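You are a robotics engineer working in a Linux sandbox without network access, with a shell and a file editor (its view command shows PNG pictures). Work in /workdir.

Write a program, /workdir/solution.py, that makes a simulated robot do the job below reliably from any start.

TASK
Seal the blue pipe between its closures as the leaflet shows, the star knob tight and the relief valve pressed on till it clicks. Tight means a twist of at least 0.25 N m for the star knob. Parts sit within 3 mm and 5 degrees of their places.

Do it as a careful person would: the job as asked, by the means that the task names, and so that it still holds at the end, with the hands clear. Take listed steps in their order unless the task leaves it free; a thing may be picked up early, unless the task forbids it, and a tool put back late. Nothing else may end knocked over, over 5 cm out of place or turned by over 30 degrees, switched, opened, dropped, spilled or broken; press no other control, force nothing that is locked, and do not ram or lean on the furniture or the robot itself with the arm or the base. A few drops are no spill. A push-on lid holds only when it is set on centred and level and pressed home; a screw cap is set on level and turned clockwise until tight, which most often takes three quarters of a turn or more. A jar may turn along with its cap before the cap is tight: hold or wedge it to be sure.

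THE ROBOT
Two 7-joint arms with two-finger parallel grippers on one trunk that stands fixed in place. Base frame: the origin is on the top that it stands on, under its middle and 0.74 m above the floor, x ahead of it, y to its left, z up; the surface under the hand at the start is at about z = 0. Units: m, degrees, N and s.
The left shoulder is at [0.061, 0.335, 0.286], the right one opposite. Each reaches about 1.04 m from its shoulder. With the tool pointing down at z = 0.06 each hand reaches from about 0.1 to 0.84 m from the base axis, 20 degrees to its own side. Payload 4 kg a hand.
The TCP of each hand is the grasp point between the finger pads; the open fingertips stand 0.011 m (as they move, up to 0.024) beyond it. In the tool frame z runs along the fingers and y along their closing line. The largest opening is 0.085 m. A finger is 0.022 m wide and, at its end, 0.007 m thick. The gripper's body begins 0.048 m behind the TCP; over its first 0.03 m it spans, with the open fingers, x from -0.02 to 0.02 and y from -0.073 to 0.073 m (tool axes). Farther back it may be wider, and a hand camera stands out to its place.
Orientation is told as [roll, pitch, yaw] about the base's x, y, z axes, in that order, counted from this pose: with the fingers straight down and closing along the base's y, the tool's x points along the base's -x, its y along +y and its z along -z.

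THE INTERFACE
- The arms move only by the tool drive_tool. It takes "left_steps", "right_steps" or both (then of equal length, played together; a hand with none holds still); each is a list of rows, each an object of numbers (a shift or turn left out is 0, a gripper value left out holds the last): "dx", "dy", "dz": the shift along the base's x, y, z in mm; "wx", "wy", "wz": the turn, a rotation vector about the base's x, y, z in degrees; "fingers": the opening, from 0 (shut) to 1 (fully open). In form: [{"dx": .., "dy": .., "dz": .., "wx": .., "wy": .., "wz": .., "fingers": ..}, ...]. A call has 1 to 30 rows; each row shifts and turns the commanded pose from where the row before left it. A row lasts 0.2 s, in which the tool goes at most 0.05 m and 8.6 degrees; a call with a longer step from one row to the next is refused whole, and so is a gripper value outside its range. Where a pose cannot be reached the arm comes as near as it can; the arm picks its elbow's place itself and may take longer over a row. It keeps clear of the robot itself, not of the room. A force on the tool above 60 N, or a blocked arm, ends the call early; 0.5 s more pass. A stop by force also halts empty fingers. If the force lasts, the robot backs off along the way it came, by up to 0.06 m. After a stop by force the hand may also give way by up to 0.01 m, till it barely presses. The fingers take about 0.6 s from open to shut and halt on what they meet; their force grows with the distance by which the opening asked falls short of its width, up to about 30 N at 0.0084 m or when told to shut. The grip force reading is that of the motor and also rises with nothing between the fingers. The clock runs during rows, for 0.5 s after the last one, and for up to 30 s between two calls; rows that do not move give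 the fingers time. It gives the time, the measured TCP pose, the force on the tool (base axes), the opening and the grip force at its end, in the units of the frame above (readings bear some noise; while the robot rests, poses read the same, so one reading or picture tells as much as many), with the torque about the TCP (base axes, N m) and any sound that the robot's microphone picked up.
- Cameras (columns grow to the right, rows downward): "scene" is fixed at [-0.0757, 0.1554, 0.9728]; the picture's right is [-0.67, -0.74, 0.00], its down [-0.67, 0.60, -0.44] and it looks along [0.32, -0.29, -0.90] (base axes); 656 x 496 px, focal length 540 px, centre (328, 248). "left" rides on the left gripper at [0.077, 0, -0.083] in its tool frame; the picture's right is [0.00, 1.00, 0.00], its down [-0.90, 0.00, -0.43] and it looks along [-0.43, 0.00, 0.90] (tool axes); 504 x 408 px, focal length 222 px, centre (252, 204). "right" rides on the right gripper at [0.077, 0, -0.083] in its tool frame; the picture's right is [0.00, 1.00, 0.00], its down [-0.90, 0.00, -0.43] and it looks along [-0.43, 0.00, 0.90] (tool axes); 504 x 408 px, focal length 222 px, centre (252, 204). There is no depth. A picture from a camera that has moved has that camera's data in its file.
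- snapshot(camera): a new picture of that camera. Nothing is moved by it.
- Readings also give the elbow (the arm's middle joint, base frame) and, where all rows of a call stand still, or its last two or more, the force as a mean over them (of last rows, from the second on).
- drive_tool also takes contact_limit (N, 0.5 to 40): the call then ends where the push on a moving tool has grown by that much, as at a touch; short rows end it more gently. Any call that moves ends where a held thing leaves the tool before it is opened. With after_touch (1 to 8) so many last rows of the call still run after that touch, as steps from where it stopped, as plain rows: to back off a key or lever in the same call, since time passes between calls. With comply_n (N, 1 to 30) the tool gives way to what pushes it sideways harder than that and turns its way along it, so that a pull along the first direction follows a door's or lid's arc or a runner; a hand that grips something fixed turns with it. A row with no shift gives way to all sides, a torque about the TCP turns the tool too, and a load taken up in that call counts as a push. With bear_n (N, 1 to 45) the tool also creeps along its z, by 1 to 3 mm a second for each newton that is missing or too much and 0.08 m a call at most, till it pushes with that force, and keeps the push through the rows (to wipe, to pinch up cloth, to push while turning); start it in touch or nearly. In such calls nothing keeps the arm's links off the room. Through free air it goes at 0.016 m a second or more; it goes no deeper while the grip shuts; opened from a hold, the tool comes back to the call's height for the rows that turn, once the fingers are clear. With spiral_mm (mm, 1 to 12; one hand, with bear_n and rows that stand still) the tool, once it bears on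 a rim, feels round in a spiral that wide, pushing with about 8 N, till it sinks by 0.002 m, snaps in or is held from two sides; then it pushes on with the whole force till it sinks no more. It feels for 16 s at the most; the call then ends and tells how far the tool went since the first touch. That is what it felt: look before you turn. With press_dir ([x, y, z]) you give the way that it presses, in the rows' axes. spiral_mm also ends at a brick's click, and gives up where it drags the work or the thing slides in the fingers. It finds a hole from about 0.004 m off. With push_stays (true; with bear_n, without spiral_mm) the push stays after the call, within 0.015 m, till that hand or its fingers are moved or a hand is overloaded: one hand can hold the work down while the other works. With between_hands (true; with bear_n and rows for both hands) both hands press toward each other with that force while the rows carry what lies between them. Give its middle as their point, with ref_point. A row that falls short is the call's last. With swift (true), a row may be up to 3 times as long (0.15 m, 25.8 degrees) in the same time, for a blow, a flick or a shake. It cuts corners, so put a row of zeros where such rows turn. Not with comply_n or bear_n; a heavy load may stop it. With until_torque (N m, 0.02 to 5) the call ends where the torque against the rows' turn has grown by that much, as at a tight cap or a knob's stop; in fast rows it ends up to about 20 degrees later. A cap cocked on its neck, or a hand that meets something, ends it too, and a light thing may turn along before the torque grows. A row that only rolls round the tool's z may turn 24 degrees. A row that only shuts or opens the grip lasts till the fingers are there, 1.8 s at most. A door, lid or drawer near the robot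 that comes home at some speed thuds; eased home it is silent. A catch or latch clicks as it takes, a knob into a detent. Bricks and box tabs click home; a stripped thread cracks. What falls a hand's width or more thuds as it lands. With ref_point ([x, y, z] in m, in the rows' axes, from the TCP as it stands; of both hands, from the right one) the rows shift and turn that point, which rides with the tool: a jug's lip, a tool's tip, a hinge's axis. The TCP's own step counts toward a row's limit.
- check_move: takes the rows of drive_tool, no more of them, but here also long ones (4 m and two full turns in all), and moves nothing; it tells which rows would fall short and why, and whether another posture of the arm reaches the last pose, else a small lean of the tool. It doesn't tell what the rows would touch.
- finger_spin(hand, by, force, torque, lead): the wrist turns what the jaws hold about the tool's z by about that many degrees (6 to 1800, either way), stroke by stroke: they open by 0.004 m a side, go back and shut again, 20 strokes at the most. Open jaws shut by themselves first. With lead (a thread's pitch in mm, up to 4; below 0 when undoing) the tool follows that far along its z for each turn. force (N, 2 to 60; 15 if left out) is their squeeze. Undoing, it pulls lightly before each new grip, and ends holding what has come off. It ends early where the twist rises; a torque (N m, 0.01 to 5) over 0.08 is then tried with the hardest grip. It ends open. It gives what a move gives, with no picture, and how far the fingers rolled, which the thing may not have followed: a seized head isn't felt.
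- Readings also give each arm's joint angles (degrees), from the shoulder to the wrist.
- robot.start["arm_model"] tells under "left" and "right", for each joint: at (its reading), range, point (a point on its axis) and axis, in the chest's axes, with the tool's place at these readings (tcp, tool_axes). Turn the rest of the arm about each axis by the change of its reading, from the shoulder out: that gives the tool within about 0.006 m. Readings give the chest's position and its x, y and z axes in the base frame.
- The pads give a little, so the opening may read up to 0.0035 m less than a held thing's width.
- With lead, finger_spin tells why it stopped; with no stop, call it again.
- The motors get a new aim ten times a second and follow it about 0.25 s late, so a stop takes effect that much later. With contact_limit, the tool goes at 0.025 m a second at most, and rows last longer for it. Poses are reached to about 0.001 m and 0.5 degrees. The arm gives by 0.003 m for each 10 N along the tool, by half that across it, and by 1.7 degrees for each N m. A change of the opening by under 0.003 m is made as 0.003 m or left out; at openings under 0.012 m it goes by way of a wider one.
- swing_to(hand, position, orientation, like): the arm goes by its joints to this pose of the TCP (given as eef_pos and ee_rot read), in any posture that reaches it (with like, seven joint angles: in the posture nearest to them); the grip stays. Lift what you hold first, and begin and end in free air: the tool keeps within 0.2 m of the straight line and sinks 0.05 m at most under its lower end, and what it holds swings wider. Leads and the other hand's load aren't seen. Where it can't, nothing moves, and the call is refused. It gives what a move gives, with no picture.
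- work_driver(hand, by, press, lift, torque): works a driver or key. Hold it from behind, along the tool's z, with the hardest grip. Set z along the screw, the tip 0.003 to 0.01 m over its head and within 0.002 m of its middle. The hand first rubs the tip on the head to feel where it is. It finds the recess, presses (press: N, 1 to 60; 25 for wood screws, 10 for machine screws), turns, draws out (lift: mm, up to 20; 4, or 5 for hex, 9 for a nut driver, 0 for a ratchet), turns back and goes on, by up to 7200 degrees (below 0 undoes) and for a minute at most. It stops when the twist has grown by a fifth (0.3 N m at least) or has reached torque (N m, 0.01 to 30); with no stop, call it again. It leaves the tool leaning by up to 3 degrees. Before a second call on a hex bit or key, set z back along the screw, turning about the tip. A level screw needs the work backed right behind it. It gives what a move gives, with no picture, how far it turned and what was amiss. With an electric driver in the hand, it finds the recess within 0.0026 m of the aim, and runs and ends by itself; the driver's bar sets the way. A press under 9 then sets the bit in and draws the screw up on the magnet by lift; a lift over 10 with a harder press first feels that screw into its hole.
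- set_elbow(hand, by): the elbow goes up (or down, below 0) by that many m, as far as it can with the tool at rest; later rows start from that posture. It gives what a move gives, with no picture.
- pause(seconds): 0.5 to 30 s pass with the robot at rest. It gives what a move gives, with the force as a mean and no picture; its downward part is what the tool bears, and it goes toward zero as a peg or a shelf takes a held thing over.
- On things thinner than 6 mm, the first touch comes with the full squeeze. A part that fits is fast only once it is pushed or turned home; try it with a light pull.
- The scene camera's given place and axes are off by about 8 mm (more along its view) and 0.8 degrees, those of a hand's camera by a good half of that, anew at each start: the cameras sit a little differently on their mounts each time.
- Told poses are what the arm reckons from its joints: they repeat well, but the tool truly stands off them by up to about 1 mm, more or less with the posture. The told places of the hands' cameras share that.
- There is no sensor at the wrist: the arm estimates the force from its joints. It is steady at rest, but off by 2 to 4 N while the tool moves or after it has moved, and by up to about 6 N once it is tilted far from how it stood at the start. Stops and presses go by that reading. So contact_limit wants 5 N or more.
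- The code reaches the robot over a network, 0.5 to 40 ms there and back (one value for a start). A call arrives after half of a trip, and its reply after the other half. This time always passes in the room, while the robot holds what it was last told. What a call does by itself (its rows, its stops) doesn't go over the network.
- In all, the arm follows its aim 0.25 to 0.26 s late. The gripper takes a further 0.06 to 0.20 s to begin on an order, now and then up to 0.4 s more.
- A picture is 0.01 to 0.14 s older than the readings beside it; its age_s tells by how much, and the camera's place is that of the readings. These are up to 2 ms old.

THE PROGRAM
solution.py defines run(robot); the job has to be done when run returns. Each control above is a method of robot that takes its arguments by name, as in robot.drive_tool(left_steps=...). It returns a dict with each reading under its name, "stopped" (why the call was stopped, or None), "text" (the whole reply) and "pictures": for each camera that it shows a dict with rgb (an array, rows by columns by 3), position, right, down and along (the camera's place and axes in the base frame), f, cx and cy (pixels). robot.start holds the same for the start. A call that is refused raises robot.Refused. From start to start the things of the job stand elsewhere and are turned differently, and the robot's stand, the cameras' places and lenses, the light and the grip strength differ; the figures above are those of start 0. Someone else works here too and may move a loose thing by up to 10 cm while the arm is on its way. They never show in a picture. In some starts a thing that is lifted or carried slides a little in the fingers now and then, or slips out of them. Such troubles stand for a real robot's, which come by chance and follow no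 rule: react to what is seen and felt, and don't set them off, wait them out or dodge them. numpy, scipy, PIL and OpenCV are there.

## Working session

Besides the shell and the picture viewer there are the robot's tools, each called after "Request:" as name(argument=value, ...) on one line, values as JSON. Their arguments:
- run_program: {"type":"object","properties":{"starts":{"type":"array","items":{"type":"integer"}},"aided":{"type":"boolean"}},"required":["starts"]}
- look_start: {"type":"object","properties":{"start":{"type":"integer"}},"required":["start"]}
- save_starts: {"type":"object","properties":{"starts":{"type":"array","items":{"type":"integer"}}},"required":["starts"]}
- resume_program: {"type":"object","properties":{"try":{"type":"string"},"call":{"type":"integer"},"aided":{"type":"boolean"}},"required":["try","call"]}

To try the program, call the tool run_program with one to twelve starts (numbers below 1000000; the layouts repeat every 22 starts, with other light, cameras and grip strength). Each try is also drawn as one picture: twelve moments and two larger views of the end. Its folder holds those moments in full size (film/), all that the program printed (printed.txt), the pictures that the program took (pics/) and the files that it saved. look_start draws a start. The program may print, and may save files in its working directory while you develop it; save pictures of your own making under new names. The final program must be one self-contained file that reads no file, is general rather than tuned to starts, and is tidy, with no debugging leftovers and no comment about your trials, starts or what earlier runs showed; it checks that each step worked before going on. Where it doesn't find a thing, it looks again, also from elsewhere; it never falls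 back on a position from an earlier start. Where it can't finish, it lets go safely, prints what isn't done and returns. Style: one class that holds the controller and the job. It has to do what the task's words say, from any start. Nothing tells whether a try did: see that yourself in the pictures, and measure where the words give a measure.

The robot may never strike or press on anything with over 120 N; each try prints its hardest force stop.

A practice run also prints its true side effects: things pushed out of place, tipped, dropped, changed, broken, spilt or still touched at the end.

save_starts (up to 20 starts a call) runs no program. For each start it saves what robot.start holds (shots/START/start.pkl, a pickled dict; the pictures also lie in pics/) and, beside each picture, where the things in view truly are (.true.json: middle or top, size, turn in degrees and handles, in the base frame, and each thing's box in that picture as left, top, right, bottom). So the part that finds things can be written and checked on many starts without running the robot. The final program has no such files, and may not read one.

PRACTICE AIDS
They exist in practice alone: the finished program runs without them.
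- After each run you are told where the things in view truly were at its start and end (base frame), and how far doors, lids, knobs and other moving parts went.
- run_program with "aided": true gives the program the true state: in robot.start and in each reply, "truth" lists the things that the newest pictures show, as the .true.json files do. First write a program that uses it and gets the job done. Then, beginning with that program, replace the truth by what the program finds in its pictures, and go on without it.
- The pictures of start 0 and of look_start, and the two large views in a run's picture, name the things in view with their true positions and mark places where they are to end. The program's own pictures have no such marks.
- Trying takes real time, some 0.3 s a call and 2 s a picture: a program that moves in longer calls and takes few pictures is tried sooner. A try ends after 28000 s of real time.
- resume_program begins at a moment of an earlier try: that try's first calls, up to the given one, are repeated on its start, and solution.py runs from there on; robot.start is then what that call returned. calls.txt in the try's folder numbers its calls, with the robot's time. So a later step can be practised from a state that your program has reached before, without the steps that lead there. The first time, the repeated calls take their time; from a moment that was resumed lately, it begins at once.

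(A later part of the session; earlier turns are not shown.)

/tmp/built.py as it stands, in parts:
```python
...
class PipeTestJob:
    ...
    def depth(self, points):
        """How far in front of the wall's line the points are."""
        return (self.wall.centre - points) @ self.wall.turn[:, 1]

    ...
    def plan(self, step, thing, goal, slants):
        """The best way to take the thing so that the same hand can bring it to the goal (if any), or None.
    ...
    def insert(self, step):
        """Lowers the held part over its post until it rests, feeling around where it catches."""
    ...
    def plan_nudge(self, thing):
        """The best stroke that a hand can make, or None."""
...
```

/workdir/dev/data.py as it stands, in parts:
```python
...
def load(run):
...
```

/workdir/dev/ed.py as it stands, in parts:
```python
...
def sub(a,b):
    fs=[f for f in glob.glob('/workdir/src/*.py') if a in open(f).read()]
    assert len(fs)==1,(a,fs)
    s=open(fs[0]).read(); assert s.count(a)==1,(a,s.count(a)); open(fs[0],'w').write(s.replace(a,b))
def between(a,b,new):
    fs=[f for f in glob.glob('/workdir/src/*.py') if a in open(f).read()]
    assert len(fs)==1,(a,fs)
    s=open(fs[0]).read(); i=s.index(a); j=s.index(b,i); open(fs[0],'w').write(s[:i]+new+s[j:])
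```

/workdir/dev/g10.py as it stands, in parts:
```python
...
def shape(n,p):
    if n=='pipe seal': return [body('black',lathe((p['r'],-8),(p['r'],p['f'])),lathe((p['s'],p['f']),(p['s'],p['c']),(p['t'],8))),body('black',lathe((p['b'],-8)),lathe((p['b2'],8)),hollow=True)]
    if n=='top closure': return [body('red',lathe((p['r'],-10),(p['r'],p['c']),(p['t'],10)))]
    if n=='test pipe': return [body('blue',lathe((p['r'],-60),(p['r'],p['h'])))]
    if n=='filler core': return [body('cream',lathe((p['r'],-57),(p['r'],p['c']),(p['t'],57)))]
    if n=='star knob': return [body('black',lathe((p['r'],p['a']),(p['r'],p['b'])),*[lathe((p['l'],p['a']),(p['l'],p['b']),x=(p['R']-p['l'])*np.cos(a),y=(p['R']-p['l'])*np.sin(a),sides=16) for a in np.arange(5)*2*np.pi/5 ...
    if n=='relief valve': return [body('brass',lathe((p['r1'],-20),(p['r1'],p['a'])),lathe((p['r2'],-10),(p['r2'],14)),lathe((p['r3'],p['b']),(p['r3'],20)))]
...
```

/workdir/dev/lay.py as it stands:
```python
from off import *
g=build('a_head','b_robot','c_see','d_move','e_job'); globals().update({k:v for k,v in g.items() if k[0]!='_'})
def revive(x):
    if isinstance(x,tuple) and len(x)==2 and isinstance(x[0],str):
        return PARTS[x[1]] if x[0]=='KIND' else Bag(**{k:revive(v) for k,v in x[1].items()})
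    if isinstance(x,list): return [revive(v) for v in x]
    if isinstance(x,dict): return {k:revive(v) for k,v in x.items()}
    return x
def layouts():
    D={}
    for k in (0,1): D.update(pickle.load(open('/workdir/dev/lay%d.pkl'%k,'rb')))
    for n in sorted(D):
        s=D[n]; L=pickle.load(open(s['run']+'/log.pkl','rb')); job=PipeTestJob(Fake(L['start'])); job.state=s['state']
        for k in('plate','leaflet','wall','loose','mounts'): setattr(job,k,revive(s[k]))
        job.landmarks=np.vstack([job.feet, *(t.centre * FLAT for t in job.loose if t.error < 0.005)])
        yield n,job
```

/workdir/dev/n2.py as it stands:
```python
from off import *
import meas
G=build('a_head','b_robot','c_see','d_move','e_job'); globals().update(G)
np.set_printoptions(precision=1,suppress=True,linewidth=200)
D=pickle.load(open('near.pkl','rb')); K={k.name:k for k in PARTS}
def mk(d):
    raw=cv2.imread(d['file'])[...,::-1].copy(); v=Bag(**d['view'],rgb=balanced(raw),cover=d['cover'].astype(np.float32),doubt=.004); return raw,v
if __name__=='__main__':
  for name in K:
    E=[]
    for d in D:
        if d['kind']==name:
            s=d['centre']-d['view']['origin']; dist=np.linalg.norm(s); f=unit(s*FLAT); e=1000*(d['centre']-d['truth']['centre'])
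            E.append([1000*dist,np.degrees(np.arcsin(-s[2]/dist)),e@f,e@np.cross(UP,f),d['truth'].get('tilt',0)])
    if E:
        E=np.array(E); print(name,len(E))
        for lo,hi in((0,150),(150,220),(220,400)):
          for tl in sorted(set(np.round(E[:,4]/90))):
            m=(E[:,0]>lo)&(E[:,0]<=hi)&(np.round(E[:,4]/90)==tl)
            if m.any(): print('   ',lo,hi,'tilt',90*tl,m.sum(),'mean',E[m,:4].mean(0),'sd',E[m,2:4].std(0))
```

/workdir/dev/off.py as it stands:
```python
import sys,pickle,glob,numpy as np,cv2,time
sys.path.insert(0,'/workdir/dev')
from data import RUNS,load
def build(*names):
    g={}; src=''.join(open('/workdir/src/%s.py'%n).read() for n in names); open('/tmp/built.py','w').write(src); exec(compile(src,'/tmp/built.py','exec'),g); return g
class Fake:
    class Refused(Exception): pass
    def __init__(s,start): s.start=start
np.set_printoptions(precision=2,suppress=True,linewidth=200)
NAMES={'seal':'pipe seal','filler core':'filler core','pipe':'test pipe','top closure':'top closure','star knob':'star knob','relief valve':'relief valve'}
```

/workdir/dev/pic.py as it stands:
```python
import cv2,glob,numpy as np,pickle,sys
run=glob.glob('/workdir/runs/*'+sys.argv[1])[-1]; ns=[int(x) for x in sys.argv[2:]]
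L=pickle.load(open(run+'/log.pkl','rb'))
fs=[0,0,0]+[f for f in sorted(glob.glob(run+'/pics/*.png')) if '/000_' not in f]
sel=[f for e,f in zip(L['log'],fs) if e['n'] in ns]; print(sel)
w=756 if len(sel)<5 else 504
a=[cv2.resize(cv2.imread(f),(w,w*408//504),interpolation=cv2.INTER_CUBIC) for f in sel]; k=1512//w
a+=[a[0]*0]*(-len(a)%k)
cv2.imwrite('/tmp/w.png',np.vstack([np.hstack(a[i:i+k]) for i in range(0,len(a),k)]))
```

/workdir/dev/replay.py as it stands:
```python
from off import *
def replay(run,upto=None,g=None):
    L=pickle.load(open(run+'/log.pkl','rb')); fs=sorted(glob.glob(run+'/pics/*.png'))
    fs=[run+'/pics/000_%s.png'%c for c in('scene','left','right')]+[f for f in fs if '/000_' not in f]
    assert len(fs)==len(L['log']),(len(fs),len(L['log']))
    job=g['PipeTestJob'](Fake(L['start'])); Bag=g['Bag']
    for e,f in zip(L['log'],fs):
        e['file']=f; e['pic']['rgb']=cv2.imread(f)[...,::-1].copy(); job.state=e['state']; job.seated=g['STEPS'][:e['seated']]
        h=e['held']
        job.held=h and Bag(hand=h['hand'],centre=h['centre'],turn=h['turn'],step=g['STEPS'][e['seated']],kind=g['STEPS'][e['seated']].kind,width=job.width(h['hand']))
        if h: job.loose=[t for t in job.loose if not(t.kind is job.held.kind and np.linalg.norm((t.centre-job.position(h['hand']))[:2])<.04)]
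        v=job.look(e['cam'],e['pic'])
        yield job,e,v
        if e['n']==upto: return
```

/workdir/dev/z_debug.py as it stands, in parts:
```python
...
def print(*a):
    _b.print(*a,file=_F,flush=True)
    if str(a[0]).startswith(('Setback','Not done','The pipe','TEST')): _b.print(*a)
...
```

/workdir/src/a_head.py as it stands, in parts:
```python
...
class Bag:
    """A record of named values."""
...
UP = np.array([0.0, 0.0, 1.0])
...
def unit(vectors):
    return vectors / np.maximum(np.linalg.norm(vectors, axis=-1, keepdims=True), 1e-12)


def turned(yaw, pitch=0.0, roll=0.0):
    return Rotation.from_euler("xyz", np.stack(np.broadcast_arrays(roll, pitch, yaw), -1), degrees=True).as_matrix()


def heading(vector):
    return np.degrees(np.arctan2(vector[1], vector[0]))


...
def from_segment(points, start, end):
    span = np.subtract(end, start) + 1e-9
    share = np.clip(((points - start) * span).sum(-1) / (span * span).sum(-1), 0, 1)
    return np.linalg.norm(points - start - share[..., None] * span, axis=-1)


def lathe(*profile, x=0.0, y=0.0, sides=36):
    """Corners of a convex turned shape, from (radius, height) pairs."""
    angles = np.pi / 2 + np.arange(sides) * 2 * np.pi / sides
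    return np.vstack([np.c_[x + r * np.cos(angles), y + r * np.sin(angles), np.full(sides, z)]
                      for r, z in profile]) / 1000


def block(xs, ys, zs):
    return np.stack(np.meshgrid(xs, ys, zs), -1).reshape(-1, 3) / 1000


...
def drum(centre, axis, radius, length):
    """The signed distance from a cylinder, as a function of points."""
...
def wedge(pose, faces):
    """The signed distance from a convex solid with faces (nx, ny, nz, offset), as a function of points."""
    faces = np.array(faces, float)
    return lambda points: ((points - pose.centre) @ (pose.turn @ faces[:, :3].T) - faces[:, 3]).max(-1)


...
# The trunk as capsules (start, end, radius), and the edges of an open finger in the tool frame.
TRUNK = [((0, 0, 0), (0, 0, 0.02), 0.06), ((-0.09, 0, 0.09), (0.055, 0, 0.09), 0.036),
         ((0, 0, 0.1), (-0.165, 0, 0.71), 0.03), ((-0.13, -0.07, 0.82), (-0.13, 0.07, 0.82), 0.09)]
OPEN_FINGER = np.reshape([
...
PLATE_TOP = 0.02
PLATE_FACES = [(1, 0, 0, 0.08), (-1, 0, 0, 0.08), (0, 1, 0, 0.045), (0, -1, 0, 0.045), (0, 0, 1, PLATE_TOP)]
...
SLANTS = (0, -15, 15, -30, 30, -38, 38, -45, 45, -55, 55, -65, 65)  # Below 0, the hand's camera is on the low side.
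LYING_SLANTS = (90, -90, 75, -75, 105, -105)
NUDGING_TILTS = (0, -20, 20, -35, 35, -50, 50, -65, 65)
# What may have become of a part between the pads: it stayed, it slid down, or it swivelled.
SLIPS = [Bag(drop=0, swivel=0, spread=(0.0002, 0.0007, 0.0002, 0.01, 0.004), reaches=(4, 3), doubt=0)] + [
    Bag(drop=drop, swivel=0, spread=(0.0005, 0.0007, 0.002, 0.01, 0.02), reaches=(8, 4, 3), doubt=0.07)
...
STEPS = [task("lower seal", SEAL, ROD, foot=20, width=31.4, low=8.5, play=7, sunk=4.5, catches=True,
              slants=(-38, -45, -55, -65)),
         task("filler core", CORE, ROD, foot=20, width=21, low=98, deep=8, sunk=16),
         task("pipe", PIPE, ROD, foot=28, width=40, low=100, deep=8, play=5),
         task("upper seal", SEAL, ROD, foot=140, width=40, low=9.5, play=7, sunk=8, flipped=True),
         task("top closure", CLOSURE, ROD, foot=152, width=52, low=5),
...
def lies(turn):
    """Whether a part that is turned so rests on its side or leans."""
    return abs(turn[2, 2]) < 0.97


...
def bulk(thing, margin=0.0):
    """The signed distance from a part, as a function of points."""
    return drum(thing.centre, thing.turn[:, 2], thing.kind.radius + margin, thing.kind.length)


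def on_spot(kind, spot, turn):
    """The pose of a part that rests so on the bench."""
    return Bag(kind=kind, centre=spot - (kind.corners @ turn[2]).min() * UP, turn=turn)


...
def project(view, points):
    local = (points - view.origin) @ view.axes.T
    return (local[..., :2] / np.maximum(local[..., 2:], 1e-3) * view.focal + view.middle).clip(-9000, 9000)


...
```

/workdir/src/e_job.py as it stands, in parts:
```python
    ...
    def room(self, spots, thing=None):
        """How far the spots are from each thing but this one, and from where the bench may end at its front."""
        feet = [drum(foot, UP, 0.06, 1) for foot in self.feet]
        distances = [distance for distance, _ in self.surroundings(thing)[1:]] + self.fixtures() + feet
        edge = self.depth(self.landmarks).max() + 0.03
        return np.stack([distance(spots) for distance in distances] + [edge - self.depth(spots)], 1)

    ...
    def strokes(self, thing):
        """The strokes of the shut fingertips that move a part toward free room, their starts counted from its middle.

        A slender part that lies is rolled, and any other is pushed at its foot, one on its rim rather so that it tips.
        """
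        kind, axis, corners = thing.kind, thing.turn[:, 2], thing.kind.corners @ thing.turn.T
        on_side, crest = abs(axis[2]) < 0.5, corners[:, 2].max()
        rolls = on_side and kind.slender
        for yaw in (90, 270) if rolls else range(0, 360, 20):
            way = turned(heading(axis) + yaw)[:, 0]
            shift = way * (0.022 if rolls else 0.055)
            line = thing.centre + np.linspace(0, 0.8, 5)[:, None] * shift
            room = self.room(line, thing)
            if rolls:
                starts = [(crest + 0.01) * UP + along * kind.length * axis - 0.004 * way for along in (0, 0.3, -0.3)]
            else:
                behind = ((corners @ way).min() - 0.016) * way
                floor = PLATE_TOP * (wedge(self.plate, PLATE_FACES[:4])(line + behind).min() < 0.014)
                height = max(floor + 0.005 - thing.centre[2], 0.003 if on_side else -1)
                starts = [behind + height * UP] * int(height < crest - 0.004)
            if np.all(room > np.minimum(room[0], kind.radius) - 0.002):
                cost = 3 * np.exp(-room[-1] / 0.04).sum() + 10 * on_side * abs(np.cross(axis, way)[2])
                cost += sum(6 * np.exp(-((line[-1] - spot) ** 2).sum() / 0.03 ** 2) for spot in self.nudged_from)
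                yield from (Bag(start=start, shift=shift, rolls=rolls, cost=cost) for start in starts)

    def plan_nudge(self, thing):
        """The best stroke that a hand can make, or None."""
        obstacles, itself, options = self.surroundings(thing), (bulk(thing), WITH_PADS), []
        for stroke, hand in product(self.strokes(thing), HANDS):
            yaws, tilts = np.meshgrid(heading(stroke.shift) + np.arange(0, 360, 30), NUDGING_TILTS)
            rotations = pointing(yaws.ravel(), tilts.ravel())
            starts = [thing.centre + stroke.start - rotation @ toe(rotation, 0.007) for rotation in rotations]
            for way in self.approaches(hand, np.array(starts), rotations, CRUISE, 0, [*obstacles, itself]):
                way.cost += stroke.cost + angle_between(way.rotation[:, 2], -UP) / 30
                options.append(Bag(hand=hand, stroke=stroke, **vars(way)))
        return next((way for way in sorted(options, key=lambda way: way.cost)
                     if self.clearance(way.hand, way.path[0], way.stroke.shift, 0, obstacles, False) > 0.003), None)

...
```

```bash
cd /workdir; python3 dev/pic.py 049_start105 61 65 68 70; ls dev
```

```text
['/workdir/runs/049_start105/pics/229_right.png', '/workdir/runs/049_start105/pics/260_left.png', '/workdir/runs/049_start105/pics/279_right.png', '/workdir/runs/049_start105/pics/282_right.png']
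S.npy
am6.py
c1.py
c2.py
c3.py
c4.py
cache.py
cal.pkl
collect.py
core1.py
crop.py
data.py
det.pkl
ed.py
exp1.py
fitgrip.py
g1.py
g10.py
g2.py
g3.py
g4.py
g5.py
g6.py
g7.py
g8.py
g9.py
h1.py
h2.py
h3.py
h4.py
h5.py
h6.py
i1.py
inject.py
job1.py
job2.py
kin0.py
lay.py
lay0.pkl
lay1.pkl
lib0.py
m1.py
m2.py
m3.py
meas.py
mk.sh
mkres.py
mont.py
mt.py
n2.py
n3.py
n4.py
near.pkl
near.py
o1.py
o2.py
o3.py
o4.py
o5.py
o6.py
o7.py
o8.py
o9.py
off.py
ov.py
ov2.py
ovh.py
p1.py
pic.py
pl1.py
q1.py
q2.py
q3.py
q4.py
q5.py
q6.py
q7.py
q8.py
q9.py
r1.py
r2.py
r3.py
r4.py
replay.py
rows.pkl
rows2.pkl
rows3.pkl
s1.py
s2.py
scenes.pkl
scenes.py
show.sh
stuck.pkl
tr.py
tri.py
truth.py
u1.py
u2.py
u3.py
u4.py
u5.py
v1.py
v10.py
v11.py
v12.py
v13.py
v14.py
v15.py
v16.py
v17.py
v18.py
v19.py
v2.py
v20.py
v21.py
v3.py
v4.py
v5.py
v6.py
v7.py
v8.py
v9.py
vis1.py
w1.py
w2.py
w3.py
w4.py
w5.py
w6.py
w7.py
w8.py
w9.py
x1.py
x2.py
z_debug.py
z_drag.py
z_drop.py
z_edge.py
z_flip.py
z_lean.py
z_miss.py
z_nudge.py
z_pass.py
z_seal.py
z_torque.py
```

View /workdir/runs/049_start105/film.png

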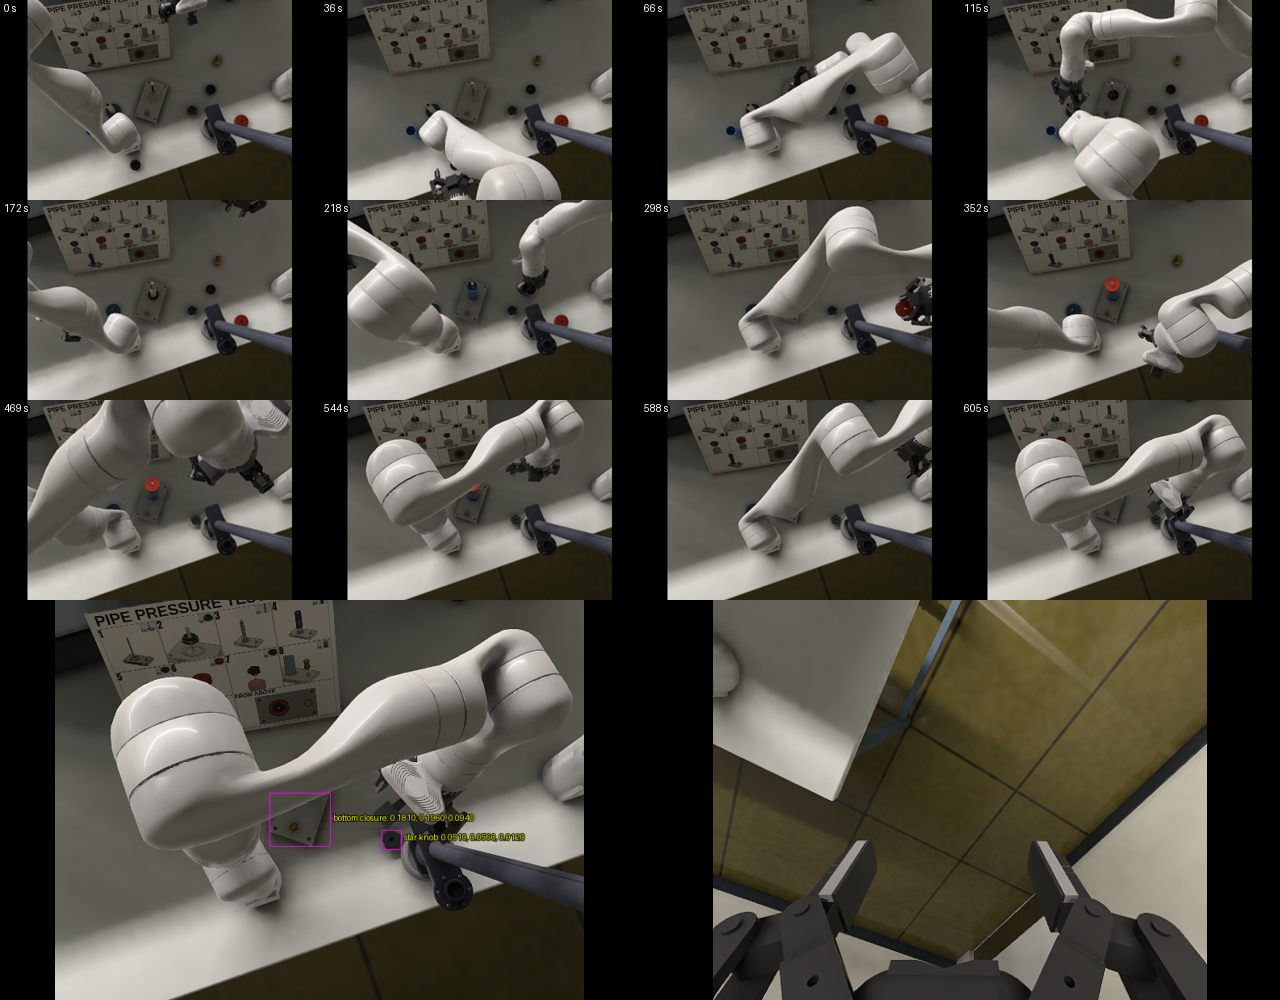

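View /tmp/w.png

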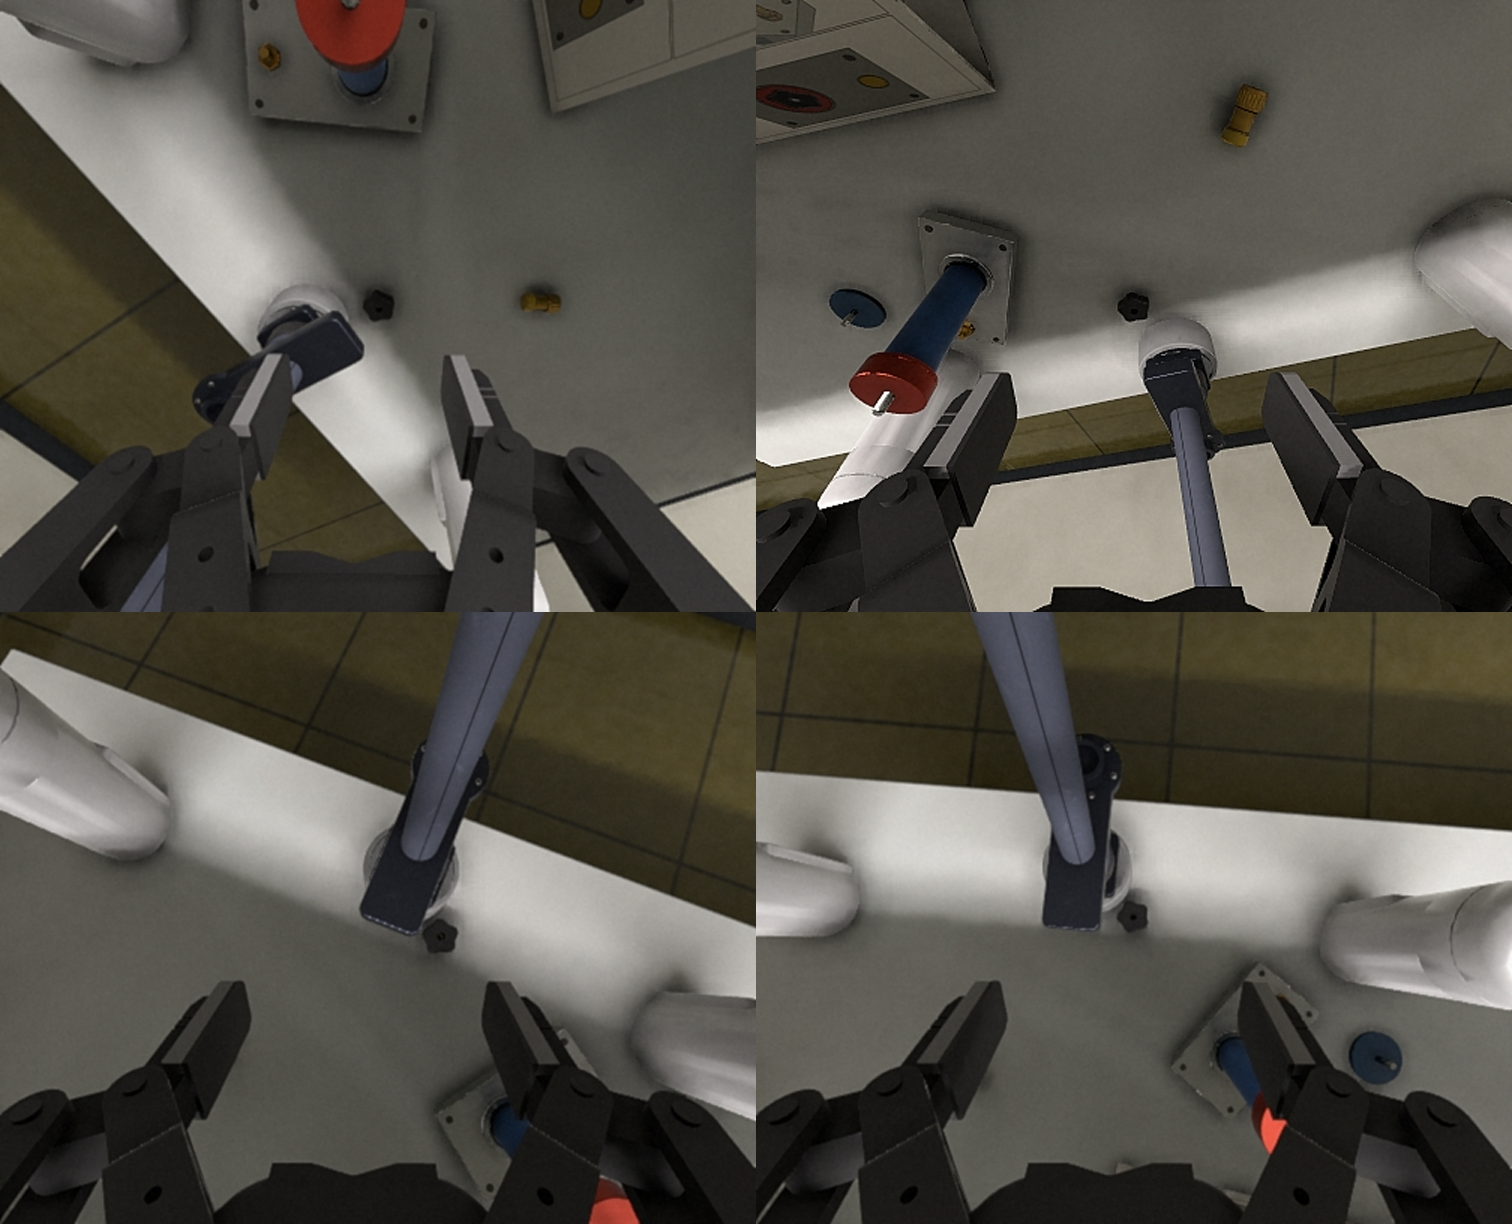

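```bash
cd /workdir; cat dev/z_nudge.py; cat dev/n4.py; cat dev/x2.py | head -40
```

```text
# ---- test: nudge each part once before it is taken; skip tightening
_DONE2=set()
_old_fetch2=PipeTestJob.fetch
def _tr2(s,step,what): print('  TRUTH',what,[(x['name'],x['centre'],x.get('tilt')) for x in _LOG[-1]['truth'] or [] if x['name']==_NAMES[step.kind.name]])
def _fetch2(s,step):
    if step.name not in _DONE2:
        _DONE2.add(step.name); s.survey([step.kind]); _tr2(s,step,'before')
        things=s.believed(step.kind)
        if things and s.attempt(s.nudge,things[0]): _tr2(s,step,'nudged')
    _old_fetch2(s,step)
PipeTestJob.fetch=_fetch2
def _tighten(s,step): s.seated.append(step) if step not in s.seated else None
PipeTestJob.tighten=_tighten
from n2 import *
from scipy.optimize import least_squares
def knob(p):
    r0,z0,z1,c,rl,xl=p
    return [lathe((r0,z0),(r0,z1),(r0-c,11.5))]+[lathe((rl,z0),(rl,z1),(rl-c,11.5),x=xl,sides=16)@turned(72*l) for l in range(5)]
def valve(p):
    r1,z1,r2,r3,z3,c1,c3=p
    return [lathe((r1-c1,-20),(r1,-20+c1),(r1,z1-c1),(r1-c1,z1)),lathe((r2,-10),(r2,14)),lathe((r3-c3,z3),(r3,z3+c3),(r3,20-c3),(r3-c3,20))]
for name,f,p,col in(('star knob',knob,[16.2,.5,9.5,1.3,8,11.2],'black'),('relief valve',valve,[11,-6.5,8.7,10.7,10.5,1,1],'brass')):
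    S=sorted([d for d in D if d['kind']==name],key=lambda d:np.linalg.norm(d['centre']-d['view']['origin']))[:28]; V=[mk(d)[1] for d in S]; p=np.array(p,float)
    for it in range(5):
        obs=[]; errs=[]; qs=[]
        for d,v in zip(S,V):
            c=np.array(d['truth']['centre']); c[2]=d['centre'][2]; b=body(col,*f(p))
            F=fit(v,[b],c,d['turn'],[.01,.01,0,0,0,.3*(name=='star knob' or d['truth'].get('tilt',0)>45)]); fw=unit((c-v.origin)*FLAT); errs.append(1000*(F.centre-c)@fw); qs.append(F.quality)
            cc=F.centre-0.6*((F.centre-c)@fw)*fw
            P,N=outline(v,b,cc,F.turn); m=visible(v,P); px=project(v,P[m]); g,tr=edges(v,col,px,N[m],3); obs.append((v,cc,F.turn,(px+g[:,None]*N[m])[tr>.6]))
        print(name,np.round(p,2).tolist(),'bias %.2f sd %.2f q %.3f'%(np.mean(errs),np.std(errs),np.mean(qs)))
        def res(q):
            out=[]
            for v,c,R,pts in obs:
                ds=[]
                for piece in f(q):
                    px=project(v,c+piece@R.T); h=px[cv2.convexHull(px.astype(np.float32),returnPoints=False)[:,0]]; n=unit((np.roll(h,-1,0)-h)[:,::-1]*(1,-1)); ds.append((pts@n.T-(h*n).sum(1)).max(1))
                out.append(np.min(ds,0)-q[-1]*0)
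            return np.concatenate(out+[(q-p)*1.0])
        p=least_squares(res,p,loss='soft_l1',f_scale=.4,diff_step=2e-3,max_nfev=10).x
import pickle,numpy as np
R={**pickle.load(open('/tmp/X0.pkl','rb')),**pickle.load(open('/tmp/X1.pkl','rb'))}
def P(c,y,x): return c[:2]+x*np.array([np.cos(np.radians(y)),np.sin(np.radians(y))])
def sim(weight):
    E={}
    for run,L in R.items():
        p=None
        for e in L:
            n=e['new']
            if n and (not p or n[2]<max(1.3*p[2],.002) or np.linalg.norm(n[0]-p[0])>2*n[2]):
                w=weight(n,p,e) if p and np.linalg.norm(n[0]-p[0])<.005 else 1
                p=(w*n[0]+(1-w)*p[0],p[1]+w*((n[1]-p[1]+180)%360-180),n[2]) if p else n
            if e['crit'] and p:
                name,x,foot,top,rest=e['crit']
                if top<foot<max(top+.008,rest+.02)+.005 or name=='lower seal' and foot<.05: E.setdefault(name+(' low' if e['eye'][2]<.13 else ''),[]).append(1000*np.linalg.norm(P(p[0],p[1],x)-P(*e['truth'],x)))
    return ' | '.join('%s %d %.2f/%.1f'%(k,len(v),np.sqrt(np.mean(np.square(v))),np.max(v)) for k,v in sorted(E.items()))
print('now  ',sim(lambda n,p,e:1))
print('half ',sim(lambda n,p,e:.5 if p[2]<.006 else 1))
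print('var  ',sim(lambda n,p,e:p[2]**2/(p[2]**2+n[2]**2)))
print('lin  ',sim(lambda n,p,e:p[2]/(p[2]+n[2])))
print('graze',sim(lambda n,p,e:.35 if e['eye'][2]<.13 else 1))
```

```bash
mkdir -p /workdir/dev; cd /workdir/dev; cat > y1.py <<'EOF'
# offline: put a part at spots around the trunk, and follow the planner (take / relay / nudge) until it is takeable
from lay import *
import sys,time
part=int(sys.argv[1]); N=int(sys.argv[2])
L=list(layouts()); rng=np.random.default_rng(5); rows=[]
steps={'knob':STEPS[5],'seal':STEPS[3],'closure':STEPS[4],'valve':STEPS[6],'pipe':STEPS[2]}
cases=[]
while len(cases)<N:
    n,job=L[rng.integers(len(L))]; name=rng.choice(list(steps)); step=steps[name]
    spot=np.array([rng.uniform(-.06,.14),rng.uniform(-.13,.13),0]); yaw=rng.uniform(0,360)
    turn=turned(yaw,90) if name=='valve' else turned(yaw)@step.turn
    t=on_spot(step.kind,spot,turn); c=t.centre+step.kind.corners@turn.T
    if np.linalg.norm(c[:,:2],axis=1).min()<.05: continue
    if name=='pipe' and from_segment(spot,(-.09,0,0),(.06,0,0))<.05: continue
    if job.depth(spot)>job.depth(job.landmarks).max()+.03: continue
    others=[o for o in job.loose if o.kind is not step.kind and all(o.kind is not s.kind for s in STEPS[:STEPS.index(step)])]
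    if any(bulk(o)(c).min()<.003 for o in others) or wedge(job.plate,PLATE_FACES)(c).min()<.003: continue
    cases.append((n,job,name,step,t,others))
for k,(n,job,name,step,t,others) in enumerate(cases):
    if k%2!=part: continue
    keep=job.loose; t.error=.002; job.loose=others+[t]; job.seated=STEPS[:STEPS.index(step)]; job.nudged_from=[]; job.failures=0; trail=[]; t0=time.process_time(); res='FAIL'
    for it in range(8):
        trail.append((1000*t.centre[:2]).round().astype(int).tolist())
        if job.plan(step,t,None,LYING_SLANTS if lies(t.turn) and step.kind.slender else SLANTS): res='ok'; break
        p=job.plan_nudge(step,t) if job.plan_nudge.__code__.co_argcount==3 else job.plan_nudge(t)
        if not p:
            job.failures+=1
            if job.failures>2: break
            continue
        job.nudged_from.append(t.centre); way=unit(p.stroke.shift)
        t.centre=t.centre+(p.stroke.shift if p.stroke.rolls else p.stroke.shift-way*getattr(p.stroke,'slack',.008))
    job.loose=keep
    if res!='ok' or len(trail)>1: print(k,n,name,res,trail,'%.0fs'%(time.process_time()-t0),flush=True)
    else: print(k,n,name,'direct',trail,flush=True)
EOF
(time timeout 560 python3 y1.py 0 120 > /tmp/y1_0.txt) 2>&1 | grep real & timeout 560 python3 y1.py 1 120 > /tmp/y1_1.txt; wait; cat /tmp/y1_?.txt | awk '{print $3,$4}' | sort | uniq -c; cat /tmp/y1_?.txt | grep -v direct | sort -k3,4
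```

```text
real	2m25.288s
      1 closure FAIL
     18 closure direct
      1 closure ok
      3 knob FAIL
     21 knob direct
      3 knob ok
     25 pipe direct
      1 pipe ok
      4 seal FAIL
     21 seal direct
      1 seal ok
      1 valve FAIL
     14 valve direct
      6 valve ok
75 12 closure FAIL [[103, 17], [103, 17], [103, 17]] 12s
15 19 closure ok [[87, 0], [79, -46]] 8s
105 17 knob FAIL [[63, -49], [86, -8], [78, 38], [86, -8], [78, 38], [86, -8], [78, 38], [86, -8]] 49s
31 16 knob FAIL [[-5, -70], [-5, -70], [-5, -70]] 18s
41 20 knob FAIL [[43, -65], [43, -65], [43, -65]] 17s
112 19 knob ok [[18, -83], [65, -83]] 6s
33 19 knob ok [[22, 78], [66, 62]] 6s
8 13 knob ok [[78, 35], [102, -6], [94, -52]] 15s
2 18 pipe ok [[-56, 54], [-92, 24], [-100, -23], [-109, 24], [-132, -17]] 34s
102 8 seal FAIL [[73, 5], [73, 5], [73, 5]] 19s
19 5 seal FAIL [[81, -41], [92, 5], [92, 5], [92, 5]] 18s
61 11 seal FAIL [[88, -32], [53, -64], [53, -64], [53, -64]] 30s
95 6 seal FAIL [[76, -14], [76, -14], [76, -14]] 18s
9 18 seal ok [[83, 29], [90, -17], [65, -57], [102, -28]] 22s
25 4 valve FAIL [[-10, -80], [10, -70], [-10, -80], [10, -70], [-10, -80], [10, -70], [-10, -80], [10, -70]] 12s
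11 7 valve ok [[110, -26], [117, -46], [124, -67]] 6s
7 19 valve ok [[33, -72], [50, -86]] 2s
76 6 valve ok [[-8, 105], [-8, 127]] 3s
78 3 valve ok [[-13, 86], [-20, 107], [-26, 128]] 6s
81 12 valve ok [[-19, 79], [-7, 98]] 3s
93 5 valve ok [[52, -69], [70, -81], [89, -93]] 5s
```

```bash
cd /workdir; rm -rf /tmp/src_049; cp -r src /tmp/src_049; python3 - <<'EOF'
import sys; sys.path.insert(0,'/workdir/dev')
from ed import *
print(open('/workdir/dev/ed.py').read())
EOF
sed -n 1,60p dev/z_drag.py; cat dev/inject.py | head -60
```

```text
import glob
def sub(a,b):
    fs=[f for f in glob.glob('/workdir/src/*.py') if a in open(f).read()]
    assert len(fs)==1,(a,fs)
    s=open(fs[0]).read(); assert s.count(a)==1,(a,s.count(a)); open(fs[0],'w').write(s.replace(a,b))
def between(a,b,new):
    fs=[f for f in glob.glob('/workdir/src/*.py') if a in open(f).read()]
    assert len(fs)==1,(a,fs)
    s=open(fs[0]).read(); i=s.index(a); j=s.index(b,i); open(fs[0],'w').write(s[:i]+new+s[j:])


# ---- test: drag flat parts
_old_assemble=PipeTestJob.assemble
def _tr(name): return [(x['centre'],x.get('tilt')) for x in _LOG[-1]['truth'] or [] if x['name']==_NAMES[name]]
def _assemble(s,step):
    for k in (0,3,4,5):
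        st=STEPS[k]; s.survey([st.kind])
        t=[t for t in s.believed(st.kind) if t.turn[2]@st.turn[2]>0.5][0]
        print('  TRUTH before',st.name,t.centre*1000)
        s.attempt(s.nudge,st,t); print('  TRUTH after',_tr(st.kind.name))
    raise SystemExit
PipeTestJob.assemble=_assemble
_run2=_run
def _run(robot):
    try: _run2(robot)
    except SystemExit: pass
s=open('/workdir/solution.py').read()
def after(a,b):
    global s
    assert s.count(a)==1,a
    s=s.replace(a,a+b)
after('''        best = max(guesses, key=lambda guess: guess.quality * guess.shown ** 0.5, default=None)
''','''        view.guesses, view.plate = guesses, best if best and best.quality * best.shown ** 0.5 > 0.36 else None
''')
after('''        centre, turn = (found.centre - found.turn @ pivot - tcp) @ tool, tool.T @ found.turn
''','''        view.held, view.tries, view.hold = found, tries, Bag(centre=centre, turn=turn, old=Bag(**vars(held)))
''')
open('/workdir/solution.py','w').write(s+open('/workdir/dev/z_debug.py').read())
```

```bash
cd /workdir; python3 - <<'EOF'
import sys; sys.path.insert(0,'/workdir/dev')
from ed import *
sub('''NUDGING_TILTS = (0, -20, 20, -35, 35, -50, 50, -65, 65)
''','''NUDGING_TILTS = (0, -20, 20, -35, 35, -50, 50, -65, 65)
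PUSHES = ((0.008, 0.045), (0.008, 0.085), (0.04, 0.085))  # The fingertips' run-up, and how far they move a part.
''')
between('''        for yaw in (90, 270) if rolls else range(0, 360, 20):''','''    def plan_nudge(''','''        for yaw, (run_up, length) in product((90, 270), [(0, 0.022)]) if rolls else product(range(0, 360, 20), PUSHES):
            way = turned(heading(axis) + yaw)[:, 0]
            line = thing.centre + np.linspace(0, length, 6)[:, None] * way
            room = self.room(line, thing)
            if rolls:
                starts = [(crest + 0.01) * UP + along * kind.length * axis - 0.004 * way for along in (0, 0.3, -0.3)]
            else:
                behind = ((corners @ way).min() - 0.008 - run_up) * way
                floor = PLATE_TOP * (wedge(self.plate, PLATE_FACES[:4])(np.vstack([line + behind, line])).min() < 0.014)
                height = max(floor + 0.005 - thing.centre[2], 0.003 if on_side else -1)
                starts = [behind + height * UP] * int(height < crest - 0.004)
            if np.all(room > np.minimum(room[0], kind.radius) - 0.002):
                cost = 3 * np.exp(-room[-1] / 0.04).sum() + 10 * on_side * abs(np.cross(axis, way)[2])
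                cost += sum(6 * np.exp(-((line[-1] - spot) ** 2).sum() / 0.03 ** 2) for spot in self.nudged_from)
                yield from (Bag(start=start, shift=(run_up + length) * way, end=line[-1], rolls=rolls,
                                cost=cost + 10 * (run_up + length)) for start in starts)

''')
sub('''        feet = [drum(foot, UP, 0.06, 1) for foot in self.feet]
''','''        feet = [drum(foot, UP, 0.06, 1) for foot in self.feet]
        feet.append(lambda points: from_segment(points, *BRACKET[:2]) - BRACKET[2])
''')
sub('''TRUNK = [((0, 0, 0), (0, 0, 0.02), 0.06), ((-0.09, 0, 0.09), (0.055, 0, 0.09), 0.036),
''','''BRACKET = ((-0.09, 0, 0.09), (0.055, 0, 0.09), 0.036)
TRUNK = [((0, 0, 0), (0, 0, 0.02), 0.06), BRACKET,
''')
EOF
cd dev; sed -i 's/t.centre=t.centre+(p.stroke.shift if.*/t.centre=p.stroke.end/' y1.py
(time timeout 570 python3 y1.py 0 120 > /tmp/y1_0.txt) 2>&1 | grep real & timeout 570 python3 y1.py 1 120 > /tmp/y1_1.txt; wait; cat /tmp/y1_?.txt | awk '{print $3,$4}' | sort | uniq -c; cat /tmp/y1_?.txt | grep -v direct | sort -k3,4
```

```text
real	2m49.075s
     18 closure direct
      2 closure ok
      2 knob FAIL
     21 knob direct
      4 knob ok
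      1 pipe FAIL
     25 pipe direct
      4 seal FAIL
     21 seal direct
      1 seal ok
      1 valve FAIL
     14 valve direct
      6 valve ok
15 19 closure ok [[87, 0], [102, -83]] 17s
75 12 closure ok [[103, 17], [95, 61]] 12s
31 16 knob FAIL [[-5, -70], [-5, -70], [-5, -70]] 40s
41 20 knob FAIL [[43, -65], [43, -65], [43, -65]] 45s
105 17 knob ok [[63, -49], [128, 6]] 17s
112 19 knob ok [[18, -83], [103, -83]] 12s
33 19 knob ok [[22, 78], [107, 78]] 12s
8 13 knob ok [[78, 35], [121, -38]] 18s
2 18 pipe FAIL [[-56, 54], [-56, 54], [-56, 54]] 36s
102 8 seal FAIL [[73, 5], [73, 5], [73, 5]] 38s
19 5 seal FAIL [[81, -41], [92, 3], [92, 3], [92, 3]] 33s
61 11 seal FAIL [[88, -32], [55, -63], [55, -63], [55, -63]] 62s
95 6 seal FAIL [[76, -14], [76, -14], [76, -14]] 43s
9 18 seal ok [[83, 29], [124, -45]] 18s
25 4 valve FAIL [[-10, -80], [10, -70], [-10, -80], [10, -70], [-10, -80], [10, -70], [-10, -80], [10, -70]] 11s
11 7 valve ok [[110, -26], [117, -46], [124, -67]] 6s
7 19 valve ok [[33, -72], [50, -86]] 1s
76 6 valve ok [[-8, 105], [-8, 127]] 3s
78 3 valve ok [[-13, 86], [-20, 107], [-26, 128]] 4s
81 12 valve ok [[-19, 79], [-7, 98]] 2s
93 5 valve ok [[52, -69], [70, -81], [89, -93]] 4s
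```

```bash
cd /workdir; grep -l check_move dev/*.py runs/*/solution.py 2>/dev/null | head; grep -l "TRUNK" dev/*.py | head -20; grep -rh "robot itself\|itself" runs/0*/printed.txt runs/0*/debug.txt runs/0*/calls.txt 2>/dev/null | cut -c1-260 | sed 's/[0-9.-]\+/N/g' | sort | uniq -c | sort -rn | head
```

```text
runs/005_start6/solution.py
dev/collect.py
dev/core1.py
```

```bash
cd /workdir/dev; cat > y2.py <<'EOF'
from lay import *
from replay import replay
import sys
want=[61,65,68,70,72,76]; V={}
for job,e,v in replay('/workdir/runs/049_start105',max(want),g):
    if e['n'] in want: V[e['n']]=(Bag(origin=v.origin,axes=v.axes,focal=v.focal,middle=v.middle),e['pic']['rgb'])
pickle.dump({k:(vars(a),b) for k,(a,b) in V.items()},open('/tmp/trunkviews.pkl','wb'))
EOF
python3 y2.py; cat > y3.py <<'EOF'
from lay import *
V=pickle.load(open('/tmp/trunkviews.pkl','rb')); out=[]
for k,(v,rgb) in V.items():
    v=Bag(**v); c=project(v,np.array([0,0,.04])); S=4; x0,y0=int(c[0]-60),int(c[1]-60); x0=min(max(x0,0),rgb.shape[1]-120); y0=min(max(y0,0),rgb.shape[0]-120)
    im=cv2.resize(np.clip(rgb[y0:y0+120,x0:x0+120,::-1]*1.5,0,255).astype(np.uint8),None,fx=S,fy=S,interpolation=cv2.INTER_CUBIC)
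    def draw(P,col):
        px=((project(v,P)-(x0,y0)+.5)*S).astype(np.int32); cv2.polylines(im,[cv2.convexHull(px)],True,col,1)
    draw(lathe((46,0),(46,45)),(0,255,0)); draw(block((-60,82),(-25,25),(78,98)),(0,255,255))
    cv2.putText(im,str(k),(5,20),0,.7,(255,255,255),2); out.append(im); print(k,v.origin)
cv2.imwrite('/tmp/w.png',np.vstack([np.hstack(out[:3]),np.hstack(out[3:6])]))
EOF
python3 y3.py
```

```text
61 [0.18 0.12 0.37]
65 [ 0.34 -0.05  0.32]
68 [0.11 0.01 0.38]
70 [0.08 0.06 0.41]
72 [-0.01 -0.2   0.32]
76 [-0.07  0.25  1.09]
```

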